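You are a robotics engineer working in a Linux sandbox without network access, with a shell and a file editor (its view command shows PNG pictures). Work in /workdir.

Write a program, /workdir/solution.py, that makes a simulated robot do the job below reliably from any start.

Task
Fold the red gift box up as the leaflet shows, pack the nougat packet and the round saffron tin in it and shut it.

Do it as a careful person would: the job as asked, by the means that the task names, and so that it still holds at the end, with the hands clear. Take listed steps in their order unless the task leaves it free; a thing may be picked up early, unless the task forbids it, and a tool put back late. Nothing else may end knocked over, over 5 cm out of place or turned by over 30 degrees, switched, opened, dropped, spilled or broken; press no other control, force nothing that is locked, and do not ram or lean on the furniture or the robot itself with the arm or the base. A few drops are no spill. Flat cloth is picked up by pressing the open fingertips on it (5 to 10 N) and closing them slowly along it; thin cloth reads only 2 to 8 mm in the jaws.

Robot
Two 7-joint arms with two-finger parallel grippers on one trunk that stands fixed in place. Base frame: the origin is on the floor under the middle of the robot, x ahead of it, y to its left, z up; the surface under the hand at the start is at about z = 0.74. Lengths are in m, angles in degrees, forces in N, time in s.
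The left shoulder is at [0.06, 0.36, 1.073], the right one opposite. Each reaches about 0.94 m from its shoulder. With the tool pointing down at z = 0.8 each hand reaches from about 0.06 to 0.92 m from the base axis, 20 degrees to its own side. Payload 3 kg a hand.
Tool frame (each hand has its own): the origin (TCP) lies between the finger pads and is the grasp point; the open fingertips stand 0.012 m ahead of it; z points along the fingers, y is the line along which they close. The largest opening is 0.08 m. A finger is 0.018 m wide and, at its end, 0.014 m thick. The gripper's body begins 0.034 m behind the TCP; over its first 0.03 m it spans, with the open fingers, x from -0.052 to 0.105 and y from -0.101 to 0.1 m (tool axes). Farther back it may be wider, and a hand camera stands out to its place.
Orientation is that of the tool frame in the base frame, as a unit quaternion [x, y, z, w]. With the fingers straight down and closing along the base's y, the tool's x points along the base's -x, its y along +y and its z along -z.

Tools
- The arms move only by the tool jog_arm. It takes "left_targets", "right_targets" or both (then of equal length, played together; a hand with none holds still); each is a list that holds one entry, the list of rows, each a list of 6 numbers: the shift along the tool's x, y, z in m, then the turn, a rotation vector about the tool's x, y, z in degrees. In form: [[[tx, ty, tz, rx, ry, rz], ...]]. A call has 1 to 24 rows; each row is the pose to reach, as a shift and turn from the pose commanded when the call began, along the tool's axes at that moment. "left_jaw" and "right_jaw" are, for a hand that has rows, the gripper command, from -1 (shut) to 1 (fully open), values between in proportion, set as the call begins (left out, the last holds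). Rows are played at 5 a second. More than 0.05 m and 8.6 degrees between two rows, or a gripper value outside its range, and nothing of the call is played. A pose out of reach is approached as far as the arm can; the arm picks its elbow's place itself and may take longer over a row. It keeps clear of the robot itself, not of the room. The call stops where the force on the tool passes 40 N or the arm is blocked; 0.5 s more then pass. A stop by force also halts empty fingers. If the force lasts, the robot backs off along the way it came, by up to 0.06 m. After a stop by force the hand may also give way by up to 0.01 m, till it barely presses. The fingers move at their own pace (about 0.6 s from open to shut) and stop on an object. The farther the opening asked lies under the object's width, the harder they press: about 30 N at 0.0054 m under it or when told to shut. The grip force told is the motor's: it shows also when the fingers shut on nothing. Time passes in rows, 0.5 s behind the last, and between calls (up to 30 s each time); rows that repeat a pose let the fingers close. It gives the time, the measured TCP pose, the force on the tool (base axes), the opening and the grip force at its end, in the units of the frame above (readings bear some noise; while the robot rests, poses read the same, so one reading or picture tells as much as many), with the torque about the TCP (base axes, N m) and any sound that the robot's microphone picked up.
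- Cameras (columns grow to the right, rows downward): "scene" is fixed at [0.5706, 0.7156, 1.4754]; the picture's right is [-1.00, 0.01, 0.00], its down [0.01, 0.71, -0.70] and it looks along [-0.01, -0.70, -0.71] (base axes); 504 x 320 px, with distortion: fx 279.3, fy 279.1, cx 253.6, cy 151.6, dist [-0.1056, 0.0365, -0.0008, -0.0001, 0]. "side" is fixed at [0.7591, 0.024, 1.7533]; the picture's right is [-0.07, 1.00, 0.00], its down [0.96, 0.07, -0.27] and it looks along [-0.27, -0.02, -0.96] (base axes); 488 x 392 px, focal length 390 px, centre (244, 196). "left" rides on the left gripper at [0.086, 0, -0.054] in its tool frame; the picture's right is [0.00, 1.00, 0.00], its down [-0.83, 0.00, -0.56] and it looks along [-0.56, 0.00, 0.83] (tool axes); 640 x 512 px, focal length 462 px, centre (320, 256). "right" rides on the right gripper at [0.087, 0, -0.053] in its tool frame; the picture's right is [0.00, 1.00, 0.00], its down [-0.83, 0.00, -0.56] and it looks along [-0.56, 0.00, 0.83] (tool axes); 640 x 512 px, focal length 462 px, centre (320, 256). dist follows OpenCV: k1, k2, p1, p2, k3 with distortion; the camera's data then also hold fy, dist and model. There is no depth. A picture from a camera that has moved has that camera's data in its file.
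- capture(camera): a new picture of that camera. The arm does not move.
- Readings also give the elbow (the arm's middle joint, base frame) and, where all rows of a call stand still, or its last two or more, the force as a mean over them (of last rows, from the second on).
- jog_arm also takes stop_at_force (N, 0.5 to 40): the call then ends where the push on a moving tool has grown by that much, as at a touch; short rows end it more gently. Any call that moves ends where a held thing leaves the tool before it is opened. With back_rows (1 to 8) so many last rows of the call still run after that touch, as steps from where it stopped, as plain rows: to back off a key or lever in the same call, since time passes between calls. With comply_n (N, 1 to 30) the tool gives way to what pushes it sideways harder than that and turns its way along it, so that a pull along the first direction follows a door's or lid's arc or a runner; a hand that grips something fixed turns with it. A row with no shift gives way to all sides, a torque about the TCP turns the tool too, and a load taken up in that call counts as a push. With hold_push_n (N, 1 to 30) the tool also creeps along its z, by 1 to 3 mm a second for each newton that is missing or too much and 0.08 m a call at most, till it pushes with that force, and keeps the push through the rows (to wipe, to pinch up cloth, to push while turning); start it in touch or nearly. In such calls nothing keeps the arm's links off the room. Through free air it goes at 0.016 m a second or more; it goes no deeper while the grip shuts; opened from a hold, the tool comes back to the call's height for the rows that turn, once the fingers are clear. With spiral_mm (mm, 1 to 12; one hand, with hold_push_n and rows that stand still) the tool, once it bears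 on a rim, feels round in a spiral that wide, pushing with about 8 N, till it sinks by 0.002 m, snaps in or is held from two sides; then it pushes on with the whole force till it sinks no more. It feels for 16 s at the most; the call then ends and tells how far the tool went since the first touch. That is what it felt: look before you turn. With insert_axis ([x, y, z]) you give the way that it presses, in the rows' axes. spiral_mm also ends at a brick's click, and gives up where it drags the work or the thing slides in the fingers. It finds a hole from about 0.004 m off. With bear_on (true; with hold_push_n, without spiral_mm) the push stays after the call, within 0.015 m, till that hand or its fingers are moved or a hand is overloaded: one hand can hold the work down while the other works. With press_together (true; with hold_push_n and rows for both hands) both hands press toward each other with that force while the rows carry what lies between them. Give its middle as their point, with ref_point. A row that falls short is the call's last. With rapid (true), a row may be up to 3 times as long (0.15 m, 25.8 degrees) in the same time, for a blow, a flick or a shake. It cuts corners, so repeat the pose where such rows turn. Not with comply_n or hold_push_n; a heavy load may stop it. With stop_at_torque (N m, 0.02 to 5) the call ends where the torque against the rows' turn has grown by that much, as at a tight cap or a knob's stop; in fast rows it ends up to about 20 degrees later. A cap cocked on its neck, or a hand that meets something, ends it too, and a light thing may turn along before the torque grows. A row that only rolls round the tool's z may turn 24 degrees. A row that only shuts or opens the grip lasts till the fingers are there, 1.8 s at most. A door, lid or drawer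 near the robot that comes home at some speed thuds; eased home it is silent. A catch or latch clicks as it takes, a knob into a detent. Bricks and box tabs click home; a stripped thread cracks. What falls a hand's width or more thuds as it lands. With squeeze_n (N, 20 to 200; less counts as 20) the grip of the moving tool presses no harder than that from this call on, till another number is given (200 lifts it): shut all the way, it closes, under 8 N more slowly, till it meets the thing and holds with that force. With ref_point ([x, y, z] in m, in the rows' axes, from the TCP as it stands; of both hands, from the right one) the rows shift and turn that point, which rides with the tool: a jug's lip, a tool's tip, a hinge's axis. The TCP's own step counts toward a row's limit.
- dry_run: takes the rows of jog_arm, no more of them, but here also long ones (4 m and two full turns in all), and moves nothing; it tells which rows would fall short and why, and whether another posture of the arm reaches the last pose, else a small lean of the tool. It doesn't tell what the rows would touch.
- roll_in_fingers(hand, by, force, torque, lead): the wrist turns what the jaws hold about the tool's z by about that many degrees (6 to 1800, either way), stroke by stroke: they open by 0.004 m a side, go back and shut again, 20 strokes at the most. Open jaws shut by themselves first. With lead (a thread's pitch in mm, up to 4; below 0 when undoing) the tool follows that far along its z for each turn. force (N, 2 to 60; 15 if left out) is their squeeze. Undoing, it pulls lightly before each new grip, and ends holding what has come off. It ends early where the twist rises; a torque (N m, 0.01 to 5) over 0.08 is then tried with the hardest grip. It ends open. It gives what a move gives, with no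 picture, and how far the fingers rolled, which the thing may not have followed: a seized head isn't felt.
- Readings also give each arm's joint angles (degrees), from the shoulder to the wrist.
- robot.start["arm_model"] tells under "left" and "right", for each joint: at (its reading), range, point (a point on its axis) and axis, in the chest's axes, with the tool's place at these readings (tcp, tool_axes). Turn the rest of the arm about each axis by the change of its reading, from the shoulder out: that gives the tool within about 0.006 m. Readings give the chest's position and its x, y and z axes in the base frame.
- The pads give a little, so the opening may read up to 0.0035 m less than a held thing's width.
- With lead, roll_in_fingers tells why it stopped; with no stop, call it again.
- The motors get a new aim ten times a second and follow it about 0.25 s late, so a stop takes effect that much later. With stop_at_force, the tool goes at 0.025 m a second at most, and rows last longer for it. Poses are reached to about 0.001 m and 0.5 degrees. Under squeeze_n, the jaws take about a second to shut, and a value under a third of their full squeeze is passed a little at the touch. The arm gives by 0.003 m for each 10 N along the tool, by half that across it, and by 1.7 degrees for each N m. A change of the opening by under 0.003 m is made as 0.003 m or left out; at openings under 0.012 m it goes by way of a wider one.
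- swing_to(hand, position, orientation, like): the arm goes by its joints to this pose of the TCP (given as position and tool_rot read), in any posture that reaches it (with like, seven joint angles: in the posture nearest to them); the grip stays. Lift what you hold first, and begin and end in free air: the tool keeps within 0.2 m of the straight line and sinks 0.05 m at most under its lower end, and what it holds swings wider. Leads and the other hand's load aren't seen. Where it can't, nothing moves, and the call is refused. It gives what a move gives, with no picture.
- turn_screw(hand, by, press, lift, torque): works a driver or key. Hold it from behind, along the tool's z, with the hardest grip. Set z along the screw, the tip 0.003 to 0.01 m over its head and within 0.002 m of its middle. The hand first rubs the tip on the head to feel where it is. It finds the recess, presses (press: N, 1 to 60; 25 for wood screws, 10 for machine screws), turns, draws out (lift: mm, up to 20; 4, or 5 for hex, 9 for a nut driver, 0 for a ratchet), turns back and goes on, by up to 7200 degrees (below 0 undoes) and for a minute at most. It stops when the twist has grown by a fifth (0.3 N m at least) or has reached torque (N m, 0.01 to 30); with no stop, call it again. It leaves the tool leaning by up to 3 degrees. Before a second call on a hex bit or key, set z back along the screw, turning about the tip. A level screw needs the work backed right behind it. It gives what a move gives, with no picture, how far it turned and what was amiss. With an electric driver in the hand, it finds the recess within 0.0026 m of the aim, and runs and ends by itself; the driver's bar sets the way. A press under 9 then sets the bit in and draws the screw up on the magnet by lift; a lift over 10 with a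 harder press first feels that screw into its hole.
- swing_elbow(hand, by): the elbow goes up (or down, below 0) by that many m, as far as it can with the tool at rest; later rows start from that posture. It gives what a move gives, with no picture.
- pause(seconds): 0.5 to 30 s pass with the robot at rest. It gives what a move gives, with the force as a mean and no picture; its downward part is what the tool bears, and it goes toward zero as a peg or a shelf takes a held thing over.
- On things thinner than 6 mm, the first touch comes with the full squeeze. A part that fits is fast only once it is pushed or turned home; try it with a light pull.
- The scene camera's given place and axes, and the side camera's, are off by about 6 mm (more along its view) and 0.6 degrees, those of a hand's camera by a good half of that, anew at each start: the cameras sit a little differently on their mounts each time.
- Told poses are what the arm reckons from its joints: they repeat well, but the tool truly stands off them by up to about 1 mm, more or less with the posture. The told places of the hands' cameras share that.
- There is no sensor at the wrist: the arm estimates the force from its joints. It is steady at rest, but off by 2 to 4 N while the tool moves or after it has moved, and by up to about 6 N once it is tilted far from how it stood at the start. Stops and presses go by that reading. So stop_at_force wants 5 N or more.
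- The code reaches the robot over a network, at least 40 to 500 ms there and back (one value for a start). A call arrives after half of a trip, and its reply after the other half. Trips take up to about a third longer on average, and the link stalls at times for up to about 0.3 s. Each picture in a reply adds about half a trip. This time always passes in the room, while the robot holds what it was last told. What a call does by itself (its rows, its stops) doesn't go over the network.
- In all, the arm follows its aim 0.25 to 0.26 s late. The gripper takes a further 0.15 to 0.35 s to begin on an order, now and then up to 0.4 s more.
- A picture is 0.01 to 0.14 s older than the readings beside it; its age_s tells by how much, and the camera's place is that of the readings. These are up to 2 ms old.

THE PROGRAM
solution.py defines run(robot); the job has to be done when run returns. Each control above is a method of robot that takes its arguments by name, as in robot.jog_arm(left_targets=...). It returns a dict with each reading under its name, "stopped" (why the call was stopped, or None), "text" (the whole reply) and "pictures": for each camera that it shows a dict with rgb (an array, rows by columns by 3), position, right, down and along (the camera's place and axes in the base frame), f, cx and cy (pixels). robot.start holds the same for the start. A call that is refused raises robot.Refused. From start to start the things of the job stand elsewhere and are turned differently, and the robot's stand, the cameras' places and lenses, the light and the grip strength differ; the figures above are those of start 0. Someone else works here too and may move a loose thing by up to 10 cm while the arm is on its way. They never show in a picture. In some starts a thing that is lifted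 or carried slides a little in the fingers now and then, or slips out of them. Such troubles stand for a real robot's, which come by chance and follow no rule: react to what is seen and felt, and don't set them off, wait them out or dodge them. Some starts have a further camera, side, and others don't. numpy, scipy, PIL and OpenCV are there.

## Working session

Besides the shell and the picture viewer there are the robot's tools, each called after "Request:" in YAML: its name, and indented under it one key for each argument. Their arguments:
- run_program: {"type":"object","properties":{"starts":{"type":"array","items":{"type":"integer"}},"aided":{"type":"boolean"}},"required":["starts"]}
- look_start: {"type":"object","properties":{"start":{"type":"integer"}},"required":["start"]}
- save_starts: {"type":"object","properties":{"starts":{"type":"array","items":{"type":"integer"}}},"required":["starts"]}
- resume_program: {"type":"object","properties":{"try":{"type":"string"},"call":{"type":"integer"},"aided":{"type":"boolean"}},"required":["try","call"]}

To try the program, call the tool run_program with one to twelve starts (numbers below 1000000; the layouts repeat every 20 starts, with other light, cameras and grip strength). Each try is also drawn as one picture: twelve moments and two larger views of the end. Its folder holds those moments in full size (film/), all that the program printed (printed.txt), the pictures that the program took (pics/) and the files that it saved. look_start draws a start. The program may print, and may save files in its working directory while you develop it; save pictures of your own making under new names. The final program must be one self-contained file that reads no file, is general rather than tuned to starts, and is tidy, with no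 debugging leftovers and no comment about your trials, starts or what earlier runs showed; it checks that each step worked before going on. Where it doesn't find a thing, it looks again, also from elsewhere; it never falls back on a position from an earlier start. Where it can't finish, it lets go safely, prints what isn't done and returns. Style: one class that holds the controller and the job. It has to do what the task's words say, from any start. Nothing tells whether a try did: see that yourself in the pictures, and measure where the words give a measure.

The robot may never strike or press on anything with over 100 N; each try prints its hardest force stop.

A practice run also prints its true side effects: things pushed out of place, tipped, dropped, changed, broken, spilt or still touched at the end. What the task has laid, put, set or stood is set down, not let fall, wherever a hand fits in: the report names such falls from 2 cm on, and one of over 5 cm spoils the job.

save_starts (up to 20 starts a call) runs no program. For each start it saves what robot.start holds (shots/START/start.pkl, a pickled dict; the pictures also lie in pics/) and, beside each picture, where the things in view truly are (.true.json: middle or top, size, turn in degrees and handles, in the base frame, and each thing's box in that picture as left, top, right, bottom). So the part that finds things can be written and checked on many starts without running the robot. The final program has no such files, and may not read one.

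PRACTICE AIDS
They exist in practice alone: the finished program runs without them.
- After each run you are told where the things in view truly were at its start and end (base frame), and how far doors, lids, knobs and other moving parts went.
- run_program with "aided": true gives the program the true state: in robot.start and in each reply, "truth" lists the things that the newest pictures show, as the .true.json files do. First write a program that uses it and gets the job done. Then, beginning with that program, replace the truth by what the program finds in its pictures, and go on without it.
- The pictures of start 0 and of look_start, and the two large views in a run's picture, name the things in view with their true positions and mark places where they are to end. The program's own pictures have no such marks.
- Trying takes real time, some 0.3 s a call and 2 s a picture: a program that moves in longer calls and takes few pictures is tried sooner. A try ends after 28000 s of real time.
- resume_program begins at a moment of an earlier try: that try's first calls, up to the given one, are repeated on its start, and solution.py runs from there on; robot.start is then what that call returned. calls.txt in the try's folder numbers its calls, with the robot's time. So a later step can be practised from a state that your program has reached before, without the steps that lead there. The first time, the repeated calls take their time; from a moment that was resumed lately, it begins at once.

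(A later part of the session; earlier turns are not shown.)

Request:
run_program:
  starts: [412,413,414,415,416,417,418,419,421,422,423,424]

```text
start 412: the program ran to its end; ended at 831 s after 473 calls; force stops 0; side effects: none; picture: runs/131_start412/film.png
truly, at the start (base frame, m): red gift box middle [0.533, 0.158, 0.741], turned -37.0 degrees; nougat packet middle [0.48, -0.157, 0.759], turned 64.0 degrees; red gift box inside top [0.536, 0.162, 0.742], turned -37.0 degrees; round saffron tin middle [0.57, -0.194, 0.758], turned 76.0 degrees; red gift box back wall middle [0.585, 0.228, 0.741], turned to -0.0 degrees (shut 90.0, open 0.0); red gift box lid middle [0.637, 0.297, 0.741], turned to 0.0 degrees (shut 90.0, open 0.0); red gift box left lid wing middle [0.557, 0.358, 0.741], turned to 0.0 degrees (shut 90.0, open 0.0); red gift box left back ear middle [0.498, 0.291, 0.741], turned to 0.0 degrees (shut 90.0, open 0.0); red gift box right lid wing middle [0.718, 0.237, 0.741], turned to 0.0 degrees (shut 90.0, open 0.0); red gift box tuck flap middle [0.686, 0.363, 0.741], turned to -0.0 degrees (shut 90.0, open 0.0); red gift box right back ear middle [0.671, 0.162, 0.741], turned to 0.0 degrees (shut 90.0, open 0.0); red gift box left outer wall middle [0.44, 0.228, 0.741], turned to -0.0 degrees (shut 90.0, open 0.0); red gift box right outer wall middle [0.627, 0.088, 0.741], turned to -0.0 degrees (shut 90.0, open 0.0); red gift box left wall top middle [0.413, 0.248, 0.741], turned to 0.0 degrees (shut 90.0, open 0.0); red gift box right wall top middle [0.654, 0.068, 0.741], turned to 0.0 degrees (shut 90.0, open 0.0); red gift box left inner wall middle [0.387, 0.268, 0.741], turned to 0.0 degrees (shut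 90.0, open 0.0)
truly, at the end (base frame, m): red gift box middle [0.482, 0.218, 0.741], turned -93.0 degrees; nougat packet middle [0.486, 0.247, 0.752], turned -2.0 degrees; red gift box inside top [0.486, 0.218, 0.742], turned -93.0 degrees; round saffron tin middle [0.48, 0.191, 0.751], turned 72.0 degrees; red gift box left wall top middle [0.487, 0.302, 0.803], turned to 94.8 degrees (shut 90.0, open 0.0); red gift box right wall top middle [0.477, 0.134, 0.803], turned to 88.5 degrees (shut 90.0, open 0.0); red gift box left lid wing middle [0.486, 0.295, 0.778], turned to 91.8 degrees (shut 90.0, open 0.0); red gift box left front ear middle [0.455, 0.303, 0.771], turned to 89.5 degrees (shut 90.0, open 0.0); red gift box left outer wall middle [0.487, 0.304, 0.772], turned to 89.6 degrees (shut 90.0, open 0.0); red gift box left inner wall middle [0.487, 0.299, 0.772], turned to 84.5 degrees (shut 90.0, open 0.0); red gift box lid middle [0.482, 0.218, 0.801], turned to 91.4 degrees (shut 90.0, open 0.0); red gift box right front ear middle [0.446, 0.136, 0.771], turned to 89.5 degrees (shut 90.0, open 0.0); red gift box left back ear middle [0.518, 0.3, 0.77], turned to 89.5 degrees (shut 90.0, open 0.0); red gift box right lid wing middle [0.478, 0.142, 0.778], turned to 93.0 degrees (shut 90.0, open 0.0); red gift box right outer wall middle [0.477, 0.132, 0.772], turned to 89.6 degrees (shut 90.0, open 0.0); red gift box right inner wall middle [0.478, 0.137, 0.773], turned to 90.8 degrees (shut 90.0, open 0.0)
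truly, parts that move: red gift box back wall turns from 90 (shut) to 0 (open) degrees: -0 at the start, -0 to 150.7 on the way, 90.8 at the end; red gift box lid turns from 90 (shut) to 0 (open) degrees: 0 at the start, -27.3 to 91.5 on the way, 91.4 at the end; red gift box left lid wing turns from 90 (shut) to 0 (open) degrees: 0 at the start, -0.5 to 164.3 on the way, 91.8 at the end; red gift box left back ear turns from 90 (shut) to 0 (open) degrees: 0 at the start, -24.5 to 155.7 on the way, 89.5 at the end; red gift box right lid wing turns from 90 (shut) to 0 (open) degrees: 0 at the start, -0.1 to 162.1 on the way, 93 at the end; red gift box tuck flap turns from 90 (shut) to 0 (open) degrees: -0 at the start, -38.3 to 120.3 on the way, 88.2 at the end; red gift box right back ear turns from 90 (shut) to 0 (open) degrees: 0 at the start, -24.5 to 154.2 on the way, 89.5 at the end; red gift box left outer wall turns from 90 (shut) to 0 (open) degrees: -0 at the start, -0.6 to 90.4 on the way, 89.6 at the end
The box is folded, packed and shut.

start 413: the program ran to its end; ended at 861 s after 468 calls; force stops 0; side effects: none; picture: runs/131_start413/film.png
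truly, at the start (base frame, m): red gift box middle [0.472, 0.203, 0.741], turned -7.0 degrees; nougat packet middle [0.494, -0.176, 0.759], turned 118.0 degrees; red gift box inside top [0.473, 0.207, 0.742], turned -7.0 degrees; round saffron tin middle [0.576, -0.125, 0.758], turned 130.0 degrees; red gift box lid middle [0.494, 0.375, 0.741], turned to 0.0 degrees (shut 90.0, open 0.0); red gift box right lid wing middle [0.595, 0.363, 0.741], turned to 0.0 degrees (shut 90.0, open 0.0); gift board middle [0.532, -0.152, 0.744], turned 122.0 degrees; red gift box back wall middle [0.483, 0.29, 0.741], turned to -0.0 degrees (shut 90.0, open 0.0); red gift box right back ear middle [0.59, 0.274, 0.741], turned to 0.0 degrees (shut 90.0, open 0.0); red gift box tuck flap middle [0.505, 0.457, 0.741], turned to -0.0 degrees (shut 90.0, open 0.0); red gift box left lid wing middle [0.395, 0.389, 0.741], turned to 0.0 degrees (shut 90.0, open 0.0); red gift box left back ear middle [0.376, 0.302, 0.741], turned to 0.0 degrees (shut 90.0, open 0.0); red gift box right outer wall middle [0.588, 0.188, 0.741], turned to -0.0 degrees (shut 90.0, open 0.0); red gift box right wall top middle [0.621, 0.184, 0.741], turned to 0.0 degrees (shut 90.0, open 0.0); red gift box right inner wall middle [0.654, 0.18, 0.741], turned to 0.0 degrees (shut 90.0, open 0.0); red gift box left outer wall middle [0.356, 0.218, 0.741], turned to -0.0 degrees (shut 90.0, open 0.0)
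truly, at the end (base frame, m): red gift box middle [0.484, 0.209, 0.741], turned -94.0 degrees; nougat packet middle [0.492, 0.241, 0.752], turned 177.0 degrees; red gift box inside top [0.488, 0.209, 0.742], turned -94.0 degrees; round saffron tin middle [0.481, 0.182, 0.751], turned 126.0 degrees; red gift box left wall top middle [0.489, 0.293, 0.803], turned to 88.7 degrees (shut 90.0, open 0.0); red gift box right wall top middle [0.479, 0.126, 0.803], turned to 88.6 degrees (shut 90.0, open 0.0); red gift box left lid wing middle [0.489, 0.285, 0.778], turned to 93.3 degrees (shut 90.0, open 0.0); red gift box left front ear middle [0.457, 0.295, 0.771], turned to 89.5 degrees (shut 90.0, open 0.0); red gift box left outer wall middle [0.489, 0.295, 0.772], turned to 89.6 degrees (shut 90.0, open 0.0); red gift box left inner wall middle [0.489, 0.29, 0.773], turned to 90.6 degrees (shut 90.0, open 0.0); red gift box lid middle [0.484, 0.209, 0.801], turned to 91.5 degrees (shut 90.0, open 0.0); red gift box right front ear middle [0.447, 0.128, 0.771], turned to 89.5 degrees (shut 90.0, open 0.0); red gift box right lid wing middle [0.479, 0.133, 0.778], turned to 92.3 degrees (shut 90.0, open 0.0); red gift box left back ear middle [0.52, 0.291, 0.77], turned to 89.5 degrees (shut 90.0, open 0.0); red gift box right outer wall middle [0.479, 0.124, 0.772], turned to 89.6 degrees (shut 90.0, open 0.0); red gift box right inner wall middle [0.479, 0.129, 0.773], turned to 90.7 degrees (shut 90.0, open 0.0)
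truly, parts that move: red gift box lid turns from 90 (shut) to 0 (open) degrees: 0 at the start, -20.8 to 91.5 on the way, 91.5 at the end; red gift box right lid wing turns from 90 (shut) to 0 (open) degrees: 0 at the start, 0 to 161.8 on the way, 92.3 at the end; red gift box back wall turns from 90 (shut) to 0 (open) degrees: -0 at the start, -0 to 149.1 on the way, 90.7 at the end; red gift box right back ear turns from 90 (shut) to 0 (open) degrees: 0 at the start, -20 to 154.7 on the way, 89.5 at the end; red gift box tuck flap turns from 90 (shut) to 0 (open) degrees: -0 at the start, -34.4 to 122.7 on the way, 88.1 at the end; red gift box left lid wing turns from 90 (shut) to 0 (open) degrees: 0 at the start, 0 to 161 on the way, 93.3 at the end; red gift box left back ear turns from 90 (shut) to 0 (open) degrees: 0 at the start, -20 to 156.4 on the way, 89.5 at the end; red gift box right outer wall turns from 90 (shut) to 0 (open) degrees: -0 at the start, -3.1 to 90.5 on the way, 89.6 at the end
The box is folded, packed and shut.

start 414: the program ran to its end; ended at 938 s after 463 calls; force stops 0; side effects: none; picture: runs/131_start414/film.png
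truly, at the start (base frame, m): red gift box middle [0.456, 0.185, 0.741], turned -59.0 degrees; nougat packet middle [0.544, -0.185, 0.759], turned -59.0 degrees; red gift box inside top [0.46, 0.187, 0.742], turned -59.0 degrees; round saffron tin middle [0.464, -0.24, 0.758], turned -47.0 degrees; gift board middle [0.507, -0.211, 0.744], turned -55.0 degrees; red gift box back wall middle [0.531, 0.23, 0.741], turned to -0.0 degrees (shut 90.0, open 0.0); red gift box left back ear middle [0.474, 0.322, 0.741], turned to 0.0 degrees (shut 90.0, open 0.0); red gift box left outer wall middle [0.396, 0.286, 0.741], turned to -0.0 degrees (shut 90.0, open 0.0); red gift box lid middle [0.604, 0.274, 0.741], turned to 0.0 degrees (shut 90.0, open 0.0); red gift box front wall middle [0.382, 0.141, 0.741], turned to 0.0 degrees (shut 90.0, open 0.0); red gift box right back ear middle [0.585, 0.136, 0.741], turned to 0.0 degrees (shut 90.0, open 0.0); red gift box left wall top middle [0.379, 0.314, 0.741], turned to 0.0 degrees (shut 90.0, open 0.0); red gift box right outer wall middle [0.516, 0.085, 0.741], turned to -0.0 degrees (shut 90.0, open 0.0); red gift box left lid wing middle [0.554, 0.361, 0.741], turned to 0.0 degrees (shut 90.0, open 0.0); red gift box left front ear middle [0.327, 0.234, 0.741], turned to -0.0 degrees (shut 90.0, open 0.0); red gift box left inner wall middle [0.362, 0.342, 0.741], turned to 0.0 degrees (shut 90.0, open 0.0)
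truly, at the end (base frame, m): red gift box middle [0.484, 0.212, 0.741], turned -93.0 degrees; nougat packet middle [0.489, 0.242, 0.752], turned -2.0 degrees; red gift box inside top [0.488, 0.212, 0.742], turned -93.0 degrees; round saffron tin middle [0.482, 0.185, 0.751], turned -50.0 degrees; red gift box left wall top middle [0.487, 0.296, 0.803], turned to 96.2 degrees (shut 90.0, open 0.0); red gift box right wall top middle [0.48, 0.128, 0.803], turned to 90.0 degrees (shut 90.0, open 0.0); red gift box left lid wing middle [0.487, 0.288, 0.778], turned to 92.8 degrees (shut 90.0, open 0.0); red gift box left front ear middle [0.456, 0.297, 0.771], turned to 89.5 degrees (shut 90.0, open 0.0); red gift box left outer wall middle [0.488, 0.298, 0.772], turned to 89.6 degrees (shut 90.0, open 0.0); red gift box left inner wall middle [0.487, 0.293, 0.772], turned to 83.2 degrees (shut 90.0, open 0.0); red gift box lid middle [0.484, 0.212, 0.801], turned to 91.4 degrees (shut 90.0, open 0.0); red gift box right front ear middle [0.448, 0.13, 0.771], turned to 89.5 degrees (shut 90.0, open 0.0); red gift box right lid wing middle [0.48, 0.137, 0.778], turned to 94.6 degrees (shut 90.0, open 0.0); red gift box left back ear middle [0.518, 0.294, 0.77], turned to 89.5 degrees (shut 90.0, open 0.0); red gift box right outer wall middle [0.479, 0.126, 0.772], turned to 89.6 degrees (shut 90.0, open 0.0); red gift box right inner wall middle [0.48, 0.131, 0.773], turned to 89.3 degrees (shut 90.0, open 0.0)
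truly, parts that move: red gift box back wall turns from 90 (shut) to 0 (open) degrees: -0 at the start, -0 to 150.1 on the way, 90.8 at the end; red gift box left back ear turns from 90 (shut) to 0 (open) degrees: 0 at the start, -23 to 155.4 on the way, 89.5 at the end; red gift box left outer wall turns from 90 (shut) to 0 (open) degrees: -0 at the start, -0.7 to 90.5 on the way, 89.6 at the end; red gift box lid turns from 90 (shut) to 0 (open) degrees: 0 at the start, -25.4 to 91.5 on the way, 91.4 at the end; red gift box front wall turns from 90 (shut) to 0 (open) degrees: 0 at the start, 0 to 147.1 on the way, 89.4 at the end; red gift box right back ear turns from 90 (shut) to 0 (open) degrees: 0 at the start, -23 to 154 on the way, 89.5 at the end; red gift box left wall top turns from 90 (shut) to 0 (open) degrees: 0 at the start, -0.3 to 96.8 on the way, 96.2 at the end; red gift box right outer wall turns from 90 (shut) to 0 (open) degrees: -0 at the start, -2.6 to 90.5 on the way, 89.6 at the end
The box is folded, packed and shut.

start 415: the program ran to its end; ended at 977 s after 504 calls; force stops 0; side effects: none; picture: runs/131_start415/film.png
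truly, at the start (base frame, m): red gift box middle [0.44, 0.193, 0.741], turned -81.0 degrees; nougat packet middle [0.409, -0.1, 0.759], turned -32.0 degrees; red gift box inside top [0.444, 0.193, 0.742], turned -81.0 degrees; round saffron tin middle [0.364, -0.186, 0.758], turned -20.0 degrees; red gift box left back ear middle [0.508, 0.313, 0.741], turned to 0.0 degrees (shut 90.0, open 0.0); red gift box left lid wing middle [0.597, 0.318, 0.741], turned to 0.0 degrees (shut 90.0, open 0.0); red gift box left inner wall middle [0.413, 0.374, 0.741], turned to 0.0 degrees (shut 90.0, open 0.0); red gift box left wall top middle [0.418, 0.341, 0.741], turned to 0.0 degrees (shut 90.0, open 0.0); red gift box left outer wall middle [0.423, 0.309, 0.741], turned to -0.0 degrees (shut 90.0, open 0.0); red gift box back wall middle [0.526, 0.206, 0.741], turned to -0.0 degrees (shut 90.0, open 0.0); red gift box lid middle [0.611, 0.219, 0.741], turned to -0.0 degrees (shut 90.0, open 0.0); red gift box left front ear middle [0.34, 0.287, 0.741], turned to -0.0 degrees (shut 90.0, open 0.0); gift board middle [0.388, -0.14, 0.744], turned -28.0 degrees; red gift box right inner wall middle [0.467, 0.012, 0.741], turned to 0.0 degrees (shut 90.0, open 0.0); red gift box tuck flap middle [0.693, 0.231, 0.741], turned to -0.0 degrees (shut 90.0, open 0.0); gift box leaflet middle [0.841, 0.334, 0.873], turned -75.0 degrees
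truly, at the end (base frame, m): red gift box middle [0.481, 0.216, 0.741], turned -95.0 degrees; nougat packet middle [0.488, 0.247, 0.752], turned -3.0 degrees; red gift box inside top [0.485, 0.216, 0.742], turned -95.0 degrees; round saffron tin middle [0.479, 0.186, 0.751], turned -23.0 degrees; red gift box left wall top middle [0.488, 0.3, 0.803], turned to 92.1 degrees (shut 90.0, open 0.0); red gift box right wall top middle [0.474, 0.133, 0.803], turned to 91.6 degrees (shut 90.0, open 0.0); red gift box left lid wing middle [0.487, 0.294, 0.778], turned to 89.4 degrees (shut 90.0, open 0.0); red gift box left front ear middle [0.456, 0.302, 0.771], turned to 89.5 degrees (shut 90.0, open 0.0); red gift box left outer wall middle [0.488, 0.302, 0.772], turned to 89.6 degrees (shut 90.0, open 0.0); red gift box left inner wall middle [0.488, 0.297, 0.772], turned to 87.2 degrees (shut 90.0, open 0.0); red gift box lid middle [0.481, 0.216, 0.801], turned to 91.4 degrees (shut 90.0, open 0.0); red gift box right front ear middle [0.443, 0.136, 0.771], turned to 89.5 degrees (shut 90.0, open 0.0); red gift box right lid wing middle [0.475, 0.14, 0.778], turned to 91.9 degrees (shut 90.0, open 0.0); red gift box left back ear middle [0.519, 0.297, 0.77], turned to 89.5 degrees (shut 90.0, open 0.0); red gift box right outer wall middle [0.474, 0.131, 0.772], turned to 89.6 degrees (shut 90.0, open 0.0); red gift box right inner wall middle [0.474, 0.136, 0.772], turned to 87.7 degrees (shut 90.0, open 0.0)
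truly, parts that move: red gift box left back ear turns from 90 (shut) to 0 (open) degrees: 0 at the start, -23.3 to 155.5 on the way, 89.5 at the end; red gift box left lid wing turns from 90 (shut) to 0 (open) degrees: 0 at the start, 0 to 166.3 on the way, 89.4 at the end; red gift box left inner wall turns from 90 (shut) to 0 (open) degrees: 0 at the start, 0 to 139.4 on the way, 87.2 at the end; red gift box left wall top turns from 90 (shut) to 0 (open) degrees: 0 at the start, -0.4 to 93.1 on the way, 92.1 at the end; red gift box left outer wall turns from 90 (shut) to 0 (open) degrees: -0 at the start, -0.5 to 90.4 on the way, 89.6 at the end; red gift box back wall turns from 90 (shut) to 0 (open) degrees: -0 at the start, -0 to 150.3 on the way, 90.7 at the end; red gift box lid turns from 90 (shut) to 0 (open) degrees: -0 at the start, -20 to 91.5 on the way, 91.4 at the end; red gift box left front ear turns from 90 (shut) to 0 (open) degrees: -0 at the start, -22.3 to 160.2 on the way, 89.5 at the end
The box is folded, packed and shut.

start 416: the program ran to its end; ended at 902 s after 553 calls; force stops 0; side effects: none; picture: runs/131_start416/film.png
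truly, at the start (base frame, m): red gift box middle [0.565, 0.16, 0.741], turned -143.0 degrees; nougat packet middle [0.543, -0.199, 0.759], turned 14.0 degrees; red gift box inside top [0.567, 0.157, 0.742], turned -143.0 degrees; round saffron tin middle [0.572, -0.292, 0.758], turned 26.0 degrees; red gift box front wall middle [0.513, 0.229, 0.741], turned to 0.0 degrees (shut 90.0, open 0.0); red gift box left front ear middle [0.6, 0.293, 0.741], turned to -0.0 degrees (shut 90.0, open 0.0); red gift box right front ear middle [0.427, 0.163, 0.741], turned to -0.0 degrees (shut 90.0, open 0.0); red gift box left outer wall middle [0.658, 0.23, 0.741], turned to -0.0 degrees (shut 90.0, open 0.0); red gift box left wall top middle [0.685, 0.25, 0.741], turned to 0.0 degrees (shut 90.0, open 0.0); red gift box right outer wall middle [0.471, 0.089, 0.741], turned to -0.0 degrees (shut 90.0, open 0.0); red gift box back wall middle [0.617, 0.09, 0.741], turned to -0.0 degrees (shut 90.0, open 0.0); gift board middle [0.557, -0.242, 0.744], turned 18.0 degrees; red gift box left inner wall middle [0.711, 0.27, 0.741], turned to 0.0 degrees (shut 90.0, open 0.0); red gift box right wall top middle [0.445, 0.069, 0.741], turned to 0.0 degrees (shut 90.0, open 0.0); red gift box left back ear middle [0.703, 0.157, 0.741], turned to 0.0 degrees (shut 90.0, open 0.0); red gift box right back ear middle [0.53, 0.026, 0.741], turned to 0.0 degrees (shut 90.0, open 0.0)
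truly, at the end (base frame, m): red gift box middle [0.484, 0.211, 0.741], turned -91.0 degrees; nougat packet middle [0.49, 0.241, 0.752], turned -1.0 degrees; red gift box inside top [0.488, 0.211, 0.742], turned -91.0 degrees; round saffron tin middle [0.482, 0.183, 0.751], turned 24.0 degrees; red gift box left wall top middle [0.486, 0.295, 0.803], turned to 88.3 degrees (shut 90.0, open 0.0); red gift box right wall top middle [0.482, 0.127, 0.803], turned to 91.6 degrees (shut 90.0, open 0.0); red gift box left lid wing middle [0.485, 0.288, 0.778], turned to 91.3 degrees (shut 90.0, open 0.0); red gift box left outer wall middle [0.486, 0.297, 0.772], turned to 89.6 degrees (shut 90.0, open 0.0); red gift box left inner wall middle [0.485, 0.292, 0.773], turned to 91.1 degrees (shut 90.0, open 0.0); red gift box left front ear middle [0.454, 0.295, 0.771], turned to 89.6 degrees (shut 90.0, open 0.0); red gift box lid middle [0.484, 0.211, 0.801], turned to 91.3 degrees (shut 90.0, open 0.0); red gift box right front ear middle [0.45, 0.128, 0.771], turned to 89.5 degrees (shut 90.0, open 0.0); red gift box right lid wing middle [0.482, 0.135, 0.778], turned to 92.9 degrees (shut 90.0, open 0.0); red gift box left back ear middle [0.516, 0.294, 0.77], turned to 89.5 degrees (shut 90.0, open 0.0); red gift box right outer wall middle [0.482, 0.125, 0.772], turned to 89.6 degrees (shut 90.0, open 0.0); red gift box right inner wall middle [0.482, 0.13, 0.772], turned to 87.7 degrees (shut 90.0, open 0.0)
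truly, parts that move: red gift box front wall turns from 90 (shut) to 0 (open) degrees: 0 at the start, 0 to 145.2 on the way, 89.4 at the end; red gift box left front ear turns from 90 (shut) to 0 (open) degrees: -0 at the start, -14.9 to 166.5 on the way, 89.6 at the end; red gift box right front ear turns from 90 (shut) to 0 (open) degrees: -0 at the start, -14.9 to 165.3 on the way, 89.5 at the end; red gift box left outer wall turns from 90 (shut) to 0 (open) degrees: -0 at the start, -0.6 to 90.5 on the way, 89.6 at the end; red gift box left wall top turns from 90 (shut) to 0 (open) degrees: 0 at the start, -0.4 to 88.4 on the way, 88.3 at the end; red gift box right outer wall turns from 90 (shut) to 0 (open) degrees: -0 at the start, -0.3 to 90.5 on the way, 89.6 at the end; red gift box back wall turns from 90 (shut) to 0 (open) degrees: -0 at the start, -0 to 150.6 on the way, 90.9 at the end; red gift box left inner wall turns from 90 (shut) to 0 (open) degrees: 0 at the start, 0 to 123.5 on the way, 91.1 at the end
The box is folded, packed and shut.

start 417: the program ran to its end; ended at 1066 s after 558 calls; force stops 0; side effects: none; picture: runs/131_start417/film.png
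truly, at the start (base frame, m): red gift box middle [0.436, 0.295, 0.741], turned -136.0 degrees; nougat packet middle [0.452, -0.044, 0.759], turned 30.0 degrees; red gift box inside top [0.439, 0.292, 0.742], turned -136.0 degrees; round saffron tin middle [0.506, -0.124, 0.758], turned 42.0 degrees; red gift box left wall top middle [0.545, 0.399, 0.741], turned to 0.0 degrees (shut 90.0, open 0.0); red gift box left outer wall middle [0.521, 0.376, 0.741], turned to -0.0 degrees (shut 90.0, open 0.0); red gift box left inner wall middle [0.569, 0.422, 0.741], turned to 0.0 degrees (shut 90.0, open 0.0); red gift box left back ear middle [0.574, 0.308, 0.741], turned to 0.0 degrees (shut 90.0, open 0.0); red gift box left front ear middle [0.455, 0.432, 0.741], turned to -0.0 degrees (shut 90.0, open 0.0); red gift box back wall middle [0.497, 0.232, 0.741], turned to -0.0 degrees (shut 90.0, open 0.0); red gift box front wall middle [0.376, 0.358, 0.741], turned to 0.0 degrees (shut 90.0, open 0.0); red gift box left lid wing middle [0.63, 0.239, 0.741], turned to 0.0 degrees (shut 90.0, open 0.0); red gift box tuck flap middle [0.614, 0.111, 0.741], turned to -0.0 degrees (shut 90.0, open 0.0); red gift box lid middle [0.556, 0.17, 0.741], turned to 0.0 degrees (shut 90.0, open 0.0); gift board middle [0.477, -0.081, 0.744], turned 34.0 degrees; red gift box right outer wall middle [0.352, 0.214, 0.741], turned to -0.0 degrees (shut 90.0, open 0.0)
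truly, at the end (base frame, m): red gift box middle [0.486, 0.212, 0.741], turned -92.0 degrees; nougat packet middle [0.492, 0.241, 0.752], turned 0.0 degrees; red gift box inside top [0.49, 0.212, 0.742], turned -92.0 degrees; round saffron tin middle [0.484, 0.185, 0.751], turned 40.0 degrees; red gift box left wall top middle [0.488, 0.295, 0.803], turned to 89.7 degrees (shut 90.0, open 0.0); red gift box right wall top middle [0.483, 0.128, 0.803], turned to 88.7 degrees (shut 90.0, open 0.0); red gift box left lid wing middle [0.488, 0.289, 0.778], turned to 89.9 degrees (shut 90.0, open 0.0); red gift box left front ear middle [0.457, 0.296, 0.771], turned to 89.5 degrees (shut 90.0, open 0.0); red gift box left outer wall middle [0.488, 0.298, 0.772], turned to 89.6 degrees (shut 90.0, open 0.0); red gift box left inner wall middle [0.488, 0.293, 0.773], turned to 89.6 degrees (shut 90.0, open 0.0); red gift box lid middle [0.486, 0.212, 0.801], turned to 91.2 degrees (shut 90.0, open 0.0); red gift box right front ear middle [0.452, 0.129, 0.771], turned to 89.5 degrees (shut 90.0, open 0.0); red gift box right lid wing middle [0.483, 0.136, 0.778], turned to 94.5 degrees (shut 90.0, open 0.0); red gift box left back ear middle [0.519, 0.294, 0.77], turned to 89.5 degrees (shut 90.0, open 0.0); red gift box right outer wall middle [0.483, 0.126, 0.772], turned to 89.6 degrees (shut 90.0, open 0.0); red gift box right inner wall middle [0.484, 0.131, 0.773], turned to 90.6 degrees (shut 90.0, open 0.0)
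truly, parts that move: red gift box left wall top turns from 90 (shut) to 0 (open) degrees: 0 at the start, -0.3 to 91 on the way, 89.7 at the end; red gift box left outer wall turns from 90 (shut) to 0 (open) degrees: -0 at the start, -0.6 to 90.5 on the way, 89.6 at the end; red gift box left inner wall turns from 90 (shut) to 0 (open) degrees: 0 at the start, 0 to 140.7 on the way, 89.6 at the end; red gift box left back ear turns from 90 (shut) to 0 (open) degrees: 0 at the start, -24.3 to 156.4 on the way, 89.5 at the end; red gift box left front ear turns from 90 (shut) to 0 (open) degrees: -0 at the start, -20.4 to 164.4 on the way, 89.5 at the end; red gift box back wall turns from 90 (shut) to 0 (open) degrees: -0 at the start, -0 to 150.6 on the way, 91 at the end; red gift box front wall turns from 90 (shut) to 0 (open) degrees: 0 at the start, 0 to 146.6 on the way, 89.4 at the end; red gift box left lid wing turns from 90 (shut) to 0 (open) degrees: 0 at the start, 0 to 159 on the way, 89.9 at the end
The box is folded, packed and shut.

start 418: the program ran to its end; ended at 849 s after 510 calls; force stops 0; side effects: none; picture: runs/131_start418/film.png
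truly, at the start (base frame, m): red gift box middle [0.486, 0.177, 0.741], turned -86.0 degrees; nougat packet middle [0.519, -0.282, 0.759], turned -155.0 degrees; red gift box inside top [0.49, 0.177, 0.742], turned -86.0 degrees; round saffron tin middle [0.471, -0.197, 0.758], turned -143.0 degrees; red gift box back wall middle [0.573, 0.183, 0.741], turned to -0.0 degrees (shut 90.0, open 0.0); red gift box left back ear middle [0.563, 0.291, 0.741], turned to 0.0 degrees (shut 90.0, open 0.0); red gift box lid middle [0.658, 0.189, 0.741], turned to -0.0 degrees (shut 90.0, open 0.0); red gift box left outer wall middle [0.477, 0.293, 0.741], turned to -0.0 degrees (shut 90.0, open 0.0); red gift box right back ear middle [0.578, 0.075, 0.741], turned to 0.0 degrees (shut 90.0, open 0.0); gift board middle [0.497, -0.242, 0.744], turned -151.0 degrees; red gift box right outer wall middle [0.494, 0.06, 0.741], turned to -0.0 degrees (shut 90.0, open 0.0); red gift box front wall middle [0.399, 0.171, 0.741], turned to 0.0 degrees (shut 90.0, open 0.0); red gift box left lid wing middle [0.652, 0.29, 0.741], turned to 0.0 degrees (shut 90.0, open 0.0); red gift box left wall top middle [0.475, 0.327, 0.741], turned to 0.0 degrees (shut 90.0, open 0.0); red gift box right lid wing middle [0.666, 0.088, 0.741], turned to 0.0 degrees (shut 90.0, open 0.0); red gift box left front ear middle [0.393, 0.279, 0.741], turned to -0.0 degrees (shut 90.0, open 0.0)
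truly, at the end (base frame, m): red gift box middle [0.478, 0.212, 0.741], turned -95.0 degrees; nougat packet middle [0.486, 0.239, 0.752], turned 176.0 degrees; red gift box inside top [0.482, 0.212, 0.742], turned -95.0 degrees; round saffron tin middle [0.475, 0.185, 0.751], turned -147.0 degrees; red gift box left wall top middle [0.485, 0.296, 0.803], turned to 91.8 degrees (shut 90.0, open 0.0); red gift box right wall top middle [0.472, 0.129, 0.803], turned to 92.0 degrees (shut 90.0, open 0.0); red gift box left lid wing middle [0.484, 0.289, 0.778], turned to 89.8 degrees (shut 90.0, open 0.0); red gift box left outer wall middle [0.485, 0.298, 0.772], turned to 89.6 degrees (shut 90.0, open 0.0); red gift box left front ear middle [0.454, 0.298, 0.771], turned to 89.5 degrees (shut 90.0, open 0.0); red gift box left inner wall middle [0.485, 0.293, 0.772], turned to 87.5 degrees (shut 90.0, open 0.0); red gift box lid middle [0.478, 0.212, 0.801], turned to 91.3 degrees (shut 90.0, open 0.0); red gift box right front ear middle [0.44, 0.131, 0.771], turned to 89.5 degrees (shut 90.0, open 0.0); red gift box right lid wing middle [0.472, 0.137, 0.778], turned to 94.4 degrees (shut 90.0, open 0.0); red gift box left back ear middle [0.516, 0.293, 0.77], turned to 89.5 degrees (shut 90.0, open 0.0); red gift box right outer wall middle [0.471, 0.126, 0.772], turned to 89.6 degrees (shut 90.0, open 0.0); red gift box right inner wall middle [0.472, 0.131, 0.772], turned to 87.3 degrees (shut 90.0, open 0.0)
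truly, parts that move: red gift box back wall turns from 90 (shut) to 0 (open) degrees: -0 at the start, -0 to 150.3 on the way, 90.9 at the end; red gift box left back ear turns from 90 (shut) to 0 (open) degrees: 0 at the start, -23.4 to 154.9 on the way, 89.5 at the end; red gift box lid turns from 90 (shut) to 0 (open) degrees: -0 at the start, -20.1 to 91.4 on the way, 91.3 at the end; red gift box left outer wall turns from 90 (shut) to 0 (open) degrees: -0 at the start, -0.6 to 90.5 on the way, 89.6 at the end; red gift box right back ear turns from 90 (shut) to 0 (open) degrees: 0 at the start, -23.4 to 155.3 on the way, 89.5 at the end; red gift box right outer wall turns from 90 (shut) to 0 (open) degrees: -0 at the start, -3.4 to 90.4 on the way, 89.6 at the end; red gift box front wall turns from 90 (shut) to 0 (open) degrees: 0 at the start, 0 to 145.2 on the way, 89.4 at the end; red gift box left lid wing turns from 90 (shut) to 0 (open) degrees: 0 at the start, 0 to 158.9 on the way, 89.8 at the end
The box is folded, packed and shut.

start 419: the program ran to its end; ended at 892 s after 525 calls; force stops 1, the hardest at 40 N; side effects: none; picture: runs/131_start419/film.png
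truly, at the start (base frame, m): red gift box middle [0.524, 0.275, 0.741], turned 10.0 degrees; nougat packet middle [0.438, -0.084, 0.759], turned 52.0 degrees; red gift box inside top [0.523, 0.279, 0.742], turned 10.0 degrees; round saffron tin middle [0.518, -0.139, 0.758], turned 64.0 degrees; red gift box left back ear middle [0.402, 0.341, 0.741], turned to 0.0 degrees (shut 90.0, open 0.0); red gift box left lid wing middle [0.395, 0.43, 0.741], turned to 0.0 degrees (shut 90.0, open 0.0); red gift box back wall middle [0.509, 0.361, 0.741], turned to -0.0 degrees (shut 90.0, open 0.0); red gift box lid middle [0.494, 0.446, 0.741], turned to 0.0 degrees (shut 90.0, open 0.0); red gift box left outer wall middle [0.408, 0.255, 0.741], turned to -0.0 degrees (shut 90.0, open 0.0); red gift box left wall top middle [0.375, 0.25, 0.741], turned to 0.0 degrees (shut 90.0, open 0.0); red gift box left inner wall middle [0.343, 0.244, 0.741], turned to 0.0 degrees (shut 90.0, open 0.0); gift board middle [0.475, -0.109, 0.744], turned 56.0 degrees; red gift box tuck flap middle [0.48, 0.527, 0.741], turned to -0.0 degrees (shut 90.0, open 0.0); red gift box left front ear middle [0.431, 0.173, 0.741], turned to -0.0 degrees (shut 90.0, open 0.0); red gift box right lid wing middle [0.593, 0.464, 0.741], turned to 0.0 degrees (shut 90.0, open 0.0); red gift box right back ear middle [0.616, 0.378, 0.741], turned to 0.0 degrees (shut 90.0, open 0.0)
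truly, at the end (base frame, m): red gift box middle [0.485, 0.215, 0.741], turned -91.0 degrees; nougat packet middle [0.492, 0.246, 0.752], turned -1.0 degrees; red gift box inside top [0.489, 0.215, 0.742], turned -91.0 degrees; round saffron tin middle [0.482, 0.187, 0.751], turned 61.0 degrees; red gift box left wall top middle [0.487, 0.299, 0.803], turned to 96.5 degrees (shut 90.0, open 0.0); red gift box right wall top middle [0.483, 0.131, 0.803], turned to 91.9 degrees (shut 90.0, open 0.0); red gift box left lid wing middle [0.487, 0.292, 0.778], turned to 91.6 degrees (shut 90.0, open 0.0); red gift box left front ear middle [0.455, 0.299, 0.771], turned to 89.5 degrees (shut 90.0, open 0.0); red gift box left outer wall middle [0.487, 0.301, 0.772], turned to 89.6 degrees (shut 90.0, open 0.0); red gift box left inner wall middle [0.487, 0.296, 0.772], turned to 82.8 degrees (shut 90.0, open 0.0); red gift box lid middle [0.485, 0.215, 0.801], turned to 91.4 degrees (shut 90.0, open 0.0); red gift box right front ear middle [0.451, 0.132, 0.771], turned to 89.5 degrees (shut 90.0, open 0.0); red gift box left back ear middle [0.518, 0.298, 0.77], turned to 89.5 degrees (shut 90.0, open 0.0); red gift box right lid wing middle [0.483, 0.138, 0.778], turned to 92.1 degrees (shut 90.0, open 0.0); red gift box right outer wall middle [0.483, 0.129, 0.772], turned to 89.6 degrees (shut 90.0, open 0.0); red gift box right inner wall middle [0.483, 0.134, 0.772], turned to 87.4 degrees (shut 90.0, open 0.0)
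truly, parts that move: red gift box left back ear turns from 90 (shut) to 0 (open) degrees: 0 at the start, -23.9 to 156.2 on the way, 89.5 at the end; red gift box left lid wing turns from 90 (shut) to 0 (open) degrees: 0 at the start, 0 to 159.9 on the way, 91.6 at the end; red gift box back wall turns from 90 (shut) to 0 (open) degrees: -0 at the start, -0 to 150.5 on the way, 90.8 at the end; red gift box lid turns from 90 (shut) to 0 (open) degrees: 0 at the start, -30.4 to 91.5 on the way, 91.4 at the end; red gift box left outer wall turns from 90 (shut) to 0 (open) degrees: -0 at the start, -0.5 to 90.5 on the way, 89.6 at the end; red gift box left wall top turns from 90 (shut) to 0 (open) degrees: 0 at the start, -0.3 to 96.9 on the way, 96.5 at the end; red gift box left inner wall turns from 90 (shut) to 0 (open) degrees: 0 at the start, 0 to 140.5 on the way, 82.8 at the end; red gift box tuck flap turns from 90 (shut) to 0 (open) degrees: -0 at the start, -37.9 to 120.6 on the way, 88.2 at the end
The box is folded, packed and shut.

start 421: the program ran to its end; ended at 894 s after 544 calls; force stops 3, the hardest at 40 N; side effects: none; picture: runs/131_start421/film.png
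truly, at the start (base frame, m): red gift box middle [0.554, 0.267, 0.741], turned -104.0 degrees; nougat packet middle [0.62, -0.028, 0.759], turned 31.0 degrees; red gift box inside top [0.558, 0.266, 0.742], turned -104.0 degrees; round saffron tin middle [0.676, -0.107, 0.758], turned 43.0 degrees; red gift box left front ear middle [0.498, 0.393, 0.741], turned to -0.0 degrees (shut 90.0, open 0.0); red gift box front wall middle [0.47, 0.289, 0.741], turned to 0.0 degrees (shut 90.0, open 0.0); red gift box left outer wall middle [0.583, 0.381, 0.741], turned to -0.0 degrees (shut 90.0, open 0.0); red gift box left wall top middle [0.591, 0.413, 0.741], turned to 0.0 degrees (shut 90.0, open 0.0); red gift box left inner wall middle [0.599, 0.445, 0.741], turned to 0.0 degrees (shut 90.0, open 0.0); red gift box right inner wall middle [0.508, 0.09, 0.741], turned to 0.0 degrees (shut 90.0, open 0.0); red gift box left back ear middle [0.663, 0.351, 0.741], turned to 0.0 degrees (shut 90.0, open 0.0); red gift box back wall middle [0.638, 0.246, 0.741], turned to -0.0 degrees (shut 90.0, open 0.0); gift board middle [0.646, -0.065, 0.744], turned 35.0 degrees; red gift box right front ear middle [0.444, 0.184, 0.741], turned to -0.0 degrees (shut 90.0, open 0.0); red gift box right wall top middle [0.516, 0.122, 0.741], turned to 0.0 degrees (shut 90.0, open 0.0); red gift box right outer wall middle [0.525, 0.154, 0.741], turned to -0.0 degrees (shut 90.0, open 0.0)
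truly, at the end (base frame, m): red gift box middle [0.483, 0.213, 0.741], turned -92.0 degrees; nougat packet middle [0.49, 0.244, 0.752], turned -2.0 degrees; red gift box inside top [0.487, 0.213, 0.742], turned -92.0 degrees; round saffron tin middle [0.482, 0.185, 0.751], turned 40.0 degrees; red gift box left wall top middle [0.486, 0.297, 0.803], turned to 96.4 degrees (shut 90.0, open 0.0); red gift box right wall top middle [0.479, 0.129, 0.803], turned to 89.7 degrees (shut 90.0, open 0.0); red gift box left lid wing middle [0.486, 0.289, 0.778], turned to 93.7 degrees (shut 90.0, open 0.0); red gift box left front ear middle [0.455, 0.298, 0.771], turned to 89.5 degrees (shut 90.0, open 0.0); red gift box left outer wall middle [0.486, 0.299, 0.772], turned to 89.6 degrees (shut 90.0, open 0.0); red gift box lid middle [0.483, 0.213, 0.801], turned to 91.3 degrees (shut 90.0, open 0.0); red gift box left inner wall middle [0.486, 0.294, 0.772], turned to 82.9 degrees (shut 90.0, open 0.0); red gift box right front ear middle [0.448, 0.131, 0.771], turned to 89.5 degrees (shut 90.0, open 0.0); red gift box left back ear middle [0.517, 0.295, 0.77], turned to 89.5 degrees (shut 90.0, open 0.0); red gift box right lid wing middle [0.48, 0.137, 0.778], turned to 92.4 degrees (shut 90.0, open 0.0); red gift box right outer wall middle [0.479, 0.127, 0.772], turned to 89.6 degrees (shut 90.0, open 0.0); red gift box right inner wall middle [0.48, 0.132, 0.773], turned to 89.6 degrees (shut 90.0, open 0.0)
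truly, parts that move: red gift box left front ear turns from 90 (shut) to 0 (open) degrees: -0 at the start, -12.2 to 163.4 on the way, 89.5 at the end; red gift box front wall turns from 90 (shut) to 0 (open) degrees: 0 at the start, 0 to 143.9 on the way, 89.4 at the end; red gift box left outer wall turns from 90 (shut) to 0 (open) degrees: -0 at the start, -0.6 to 90.5 on the way, 89.6 at the end; red gift box left wall top turns from 90 (shut) to 0 (open) degrees: 0 at the start, -0.4 to 96.8 on the way, 96.4 at the end; red gift box left inner wall turns from 90 (shut) to 0 (open) degrees: 0 at the start, 0 to 141 on the way, 82.9 at the end; red gift box right inner wall turns from 90 (shut) to 0 (open) degrees: 0 at the start, 0 to 140.7 on the way, 89.6 at the end; red gift box left back ear turns from 90 (shut) to 0 (open) degrees: 0 at the start, -26.3 to 156.1 on the way, 89.5 at the end; red gift box back wall turns from 90 (shut) to 0 (open) degrees: -0 at the start, -0 to 151.3 on the way, 90.9 at the end
The box is folded, packed and shut.

start 422: the program ran to its end; ended at 915 s after 539 calls; force stops 2, the hardest at 40 N; side effects: none; picture: runs/131_start422/film.png
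truly, at the start (base frame, m): red gift box middle [0.48, 0.201, 0.741], turned 26.0 degrees; nougat packet middle [0.524, -0.049, 0.759], turned -94.0 degrees; red gift box inside top [0.478, 0.204, 0.742], turned 26.0 degrees; round saffron tin middle [0.427, -0.049, 0.758], turned -82.0 degrees; red gift box lid middle [0.405, 0.357, 0.741], turned to 0.0 degrees (shut 90.0, open 0.0); red gift box right lid wing middle [0.495, 0.401, 0.741], turned to 0.0 degrees (shut 90.0, open 0.0); red gift box back wall middle [0.442, 0.279, 0.741], turned to -0.0 degrees (shut 90.0, open 0.0); red gift box right back ear middle [0.54, 0.325, 0.741], turned to 0.0 degrees (shut 90.0, open 0.0); red gift box tuck flap middle [0.369, 0.431, 0.741], turned to -0.0 degrees (shut 90.0, open 0.0); red gift box left lid wing middle [0.314, 0.314, 0.741], turned to 0.0 degrees (shut 90.0, open 0.0); gift board middle [0.479, -0.049, 0.744], turned -90.0 degrees; red gift box right outer wall middle [0.585, 0.251, 0.741], turned to -0.0 degrees (shut 90.0, open 0.0); red gift box left back ear middle [0.345, 0.231, 0.741], turned to 0.0 degrees (shut 90.0, open 0.0); red gift box right wall top middle [0.615, 0.266, 0.741], turned to 0.0 degrees (shut 90.0, open 0.0); red gift box left front ear middle [0.419, 0.077, 0.741], turned to -0.0 degrees (shut 90.0, open 0.0); red gift box right inner wall middle [0.645, 0.28, 0.741], turned to 0.0 degrees (shut 90.0, open 0.0)
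truly, at the end (base frame, m): red gift box middle [0.486, 0.218, 0.741], turned -93.0 degrees; nougat packet middle [0.496, 0.245, 0.752], turned -180.0 degrees; red gift box inside top [0.49, 0.218, 0.742], turned -93.0 degrees; round saffron tin middle [0.485, 0.19, 0.751], turned -85.0 degrees; red gift box left wall top middle [0.49, 0.302, 0.803], turned to 96.3 degrees (shut 90.0, open 0.0); red gift box right wall top middle [0.482, 0.134, 0.803], turned to 90.3 degrees (shut 90.0, open 0.0); red gift box left lid wing middle [0.489, 0.295, 0.778], turned to 91.7 degrees (shut 90.0, open 0.0); red gift box left front ear middle [0.458, 0.303, 0.771], turned to 89.5 degrees (shut 90.0, open 0.0); red gift box left outer wall middle [0.49, 0.304, 0.772], turned to 89.6 degrees (shut 90.0, open 0.0); red gift box left inner wall middle [0.49, 0.299, 0.772], turned to 83.0 degrees (shut 90.0, open 0.0); red gift box lid middle [0.486, 0.218, 0.801], turned to 91.1 degrees (shut 90.0, open 0.0); red gift box right front ear middle [0.45, 0.136, 0.771], turned to 89.5 degrees (shut 90.0, open 0.0); red gift box left back ear middle [0.521, 0.3, 0.77], turned to 89.5 degrees (shut 90.0, open 0.0); red gift box right lid wing middle [0.482, 0.142, 0.778], turned to 94.0 degrees (shut 90.0, open 0.0); red gift box right outer wall middle [0.482, 0.132, 0.772], turned to 89.6 degrees (shut 90.0, open 0.0); red gift box right inner wall middle [0.482, 0.137, 0.773], turned to 89.0 degrees (shut 90.0, open 0.0)
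truly, parts that move: red gift box lid turns from 90 (shut) to 0 (open) degrees: 0 at the start, -25 to 91.3 on the way, 91.1 at the end; red gift box right lid wing turns from 90 (shut) to 0 (open) degrees: 0 at the start, 0 to 162.3 on the way, 94 at the end; red gift box back wall turns from 90 (shut) to 0 (open) degrees: -0 at the start, -0 to 150.8 on the way, 91 at the end; red gift box right back ear turns from 90 (shut) to 0 (open) degrees: 0 at the start, -24.9 to 156.7 on the way, 89.5 at the end; red gift box tuck flap turns from 90 (shut) to 0 (open) degrees: -0 at the start, -34.9 to 122.1 on the way, 88.5 at the end; red gift box left lid wing turns from 90 (shut) to 0 (open) degrees: 0 at the start, 0 to 158.8 on the way, 91.7 at the end; red gift box right outer wall turns from 90 (shut) to 0 (open) degrees: -0 at the start, -5.7 to 90.5 on the way, 89.6 at the end; red gift box left back ear turns from 90 (shut) to 0 (open) degrees: 0 at the start, -24.9 to 156.3 on the way, 89.5 at the end
The box is folded, packed and shut.

start 423: the program ran to its end; ended at 885 s after 515 calls; force stops 2, the hardest at 40 N; side effects: none; picture: runs/131_start423/film.png
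truly, at the start (base frame, m): red gift box middle [0.462, 0.219, 0.741], turned -78.0 degrees; nougat packet middle [0.469, -0.075, 0.76], turned -51.0 degrees; red gift box inside top [0.466, 0.22, 0.742], turned -78.0 degrees; round saffron tin middle [0.398, -0.141, 0.759], turned -39.0 degrees; red gift box left back ear middle [0.523, 0.342, 0.741], turned to -0.0 degrees (shut 90.0, open 0.0); gift board middle [0.436, -0.106, 0.746], turned -47.0 degrees; red gift box left lid wing middle [0.611, 0.354, 0.741], turned to -0.0 degrees (shut 90.0, open 0.0); red gift box right inner wall middle [0.5, 0.04, 0.741], turned to -0.1 degrees (shut 90.0, open 0.0); red gift box left inner wall middle [0.424, 0.398, 0.741], turned to -0.0 degrees (shut 90.0, open 0.0); red gift box left wall top middle [0.431, 0.366, 0.741], turned to -0.0 degrees (shut 90.0, open 0.0); red gift box left outer wall middle [0.438, 0.333, 0.741], turned to 0.0 degrees (shut 90.0, open 0.0); red gift box right wall top middle [0.494, 0.072, 0.741], turned to -0.2 degrees (shut 90.0, open 0.0); red gift box lid middle [0.631, 0.255, 0.741], turned to 0.1 degrees (shut 90.0, open 0.0); red gift box back wall middle [0.547, 0.237, 0.741], turned to -0.1 degrees (shut 90.0, open 0.0); red gift box right back ear middle [0.568, 0.131, 0.741], turned to -0.0 degrees (shut 90.0, open 0.0); red gift box right outer wall middle [0.487, 0.104, 0.741], turned to 0.1 degrees (shut 90.0, open 0.0)
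truly, at the end (base frame, m): red gift box middle [0.485, 0.213, 0.741], turned -92.0 degrees; nougat packet middle [0.491, 0.248, 0.752], turned -3.0 degrees; red gift box inside top [0.489, 0.213, 0.742], turned -92.0 degrees; round saffron tin middle [0.482, 0.185, 0.751], turned -44.0 degrees; red gift box left wall top middle [0.488, 0.296, 0.803], turned to 96.1 degrees (shut 90.0, open 0.0); red gift box right wall top middle [0.482, 0.129, 0.803], turned to 88.5 degrees (shut 90.0, open 0.0); red gift box left lid wing middle [0.488, 0.289, 0.778], turned to 93.2 degrees (shut 90.0, open 0.0); red gift box left front ear middle [0.457, 0.297, 0.771], turned to 89.5 degrees (shut 90.0, open 0.0); red gift box left outer wall middle [0.488, 0.299, 0.772], turned to 89.6 degrees (shut 90.0, open 0.0); red gift box left inner wall middle [0.488, 0.294, 0.772], turned to 83.2 degrees (shut 90.0, open 0.0); red gift box lid middle [0.485, 0.213, 0.801], turned to 91.5 degrees (shut 90.0, open 0.0); red gift box right front ear middle [0.45, 0.13, 0.771], turned to 89.5 degrees (shut 90.0, open 0.0); red gift box right lid wing middle [0.482, 0.137, 0.778], turned to 93.2 degrees (shut 90.0, open 0.0); red gift box left back ear middle [0.519, 0.295, 0.77], turned to 89.5 degrees (shut 90.0, open 0.0); red gift box right outer wall middle [0.482, 0.127, 0.772], turned to 89.6 degrees (shut 90.0, open 0.0); red gift box right inner wall middle [0.482, 0.132, 0.773], turned to 90.9 degrees (shut 90.0, open 0.0)
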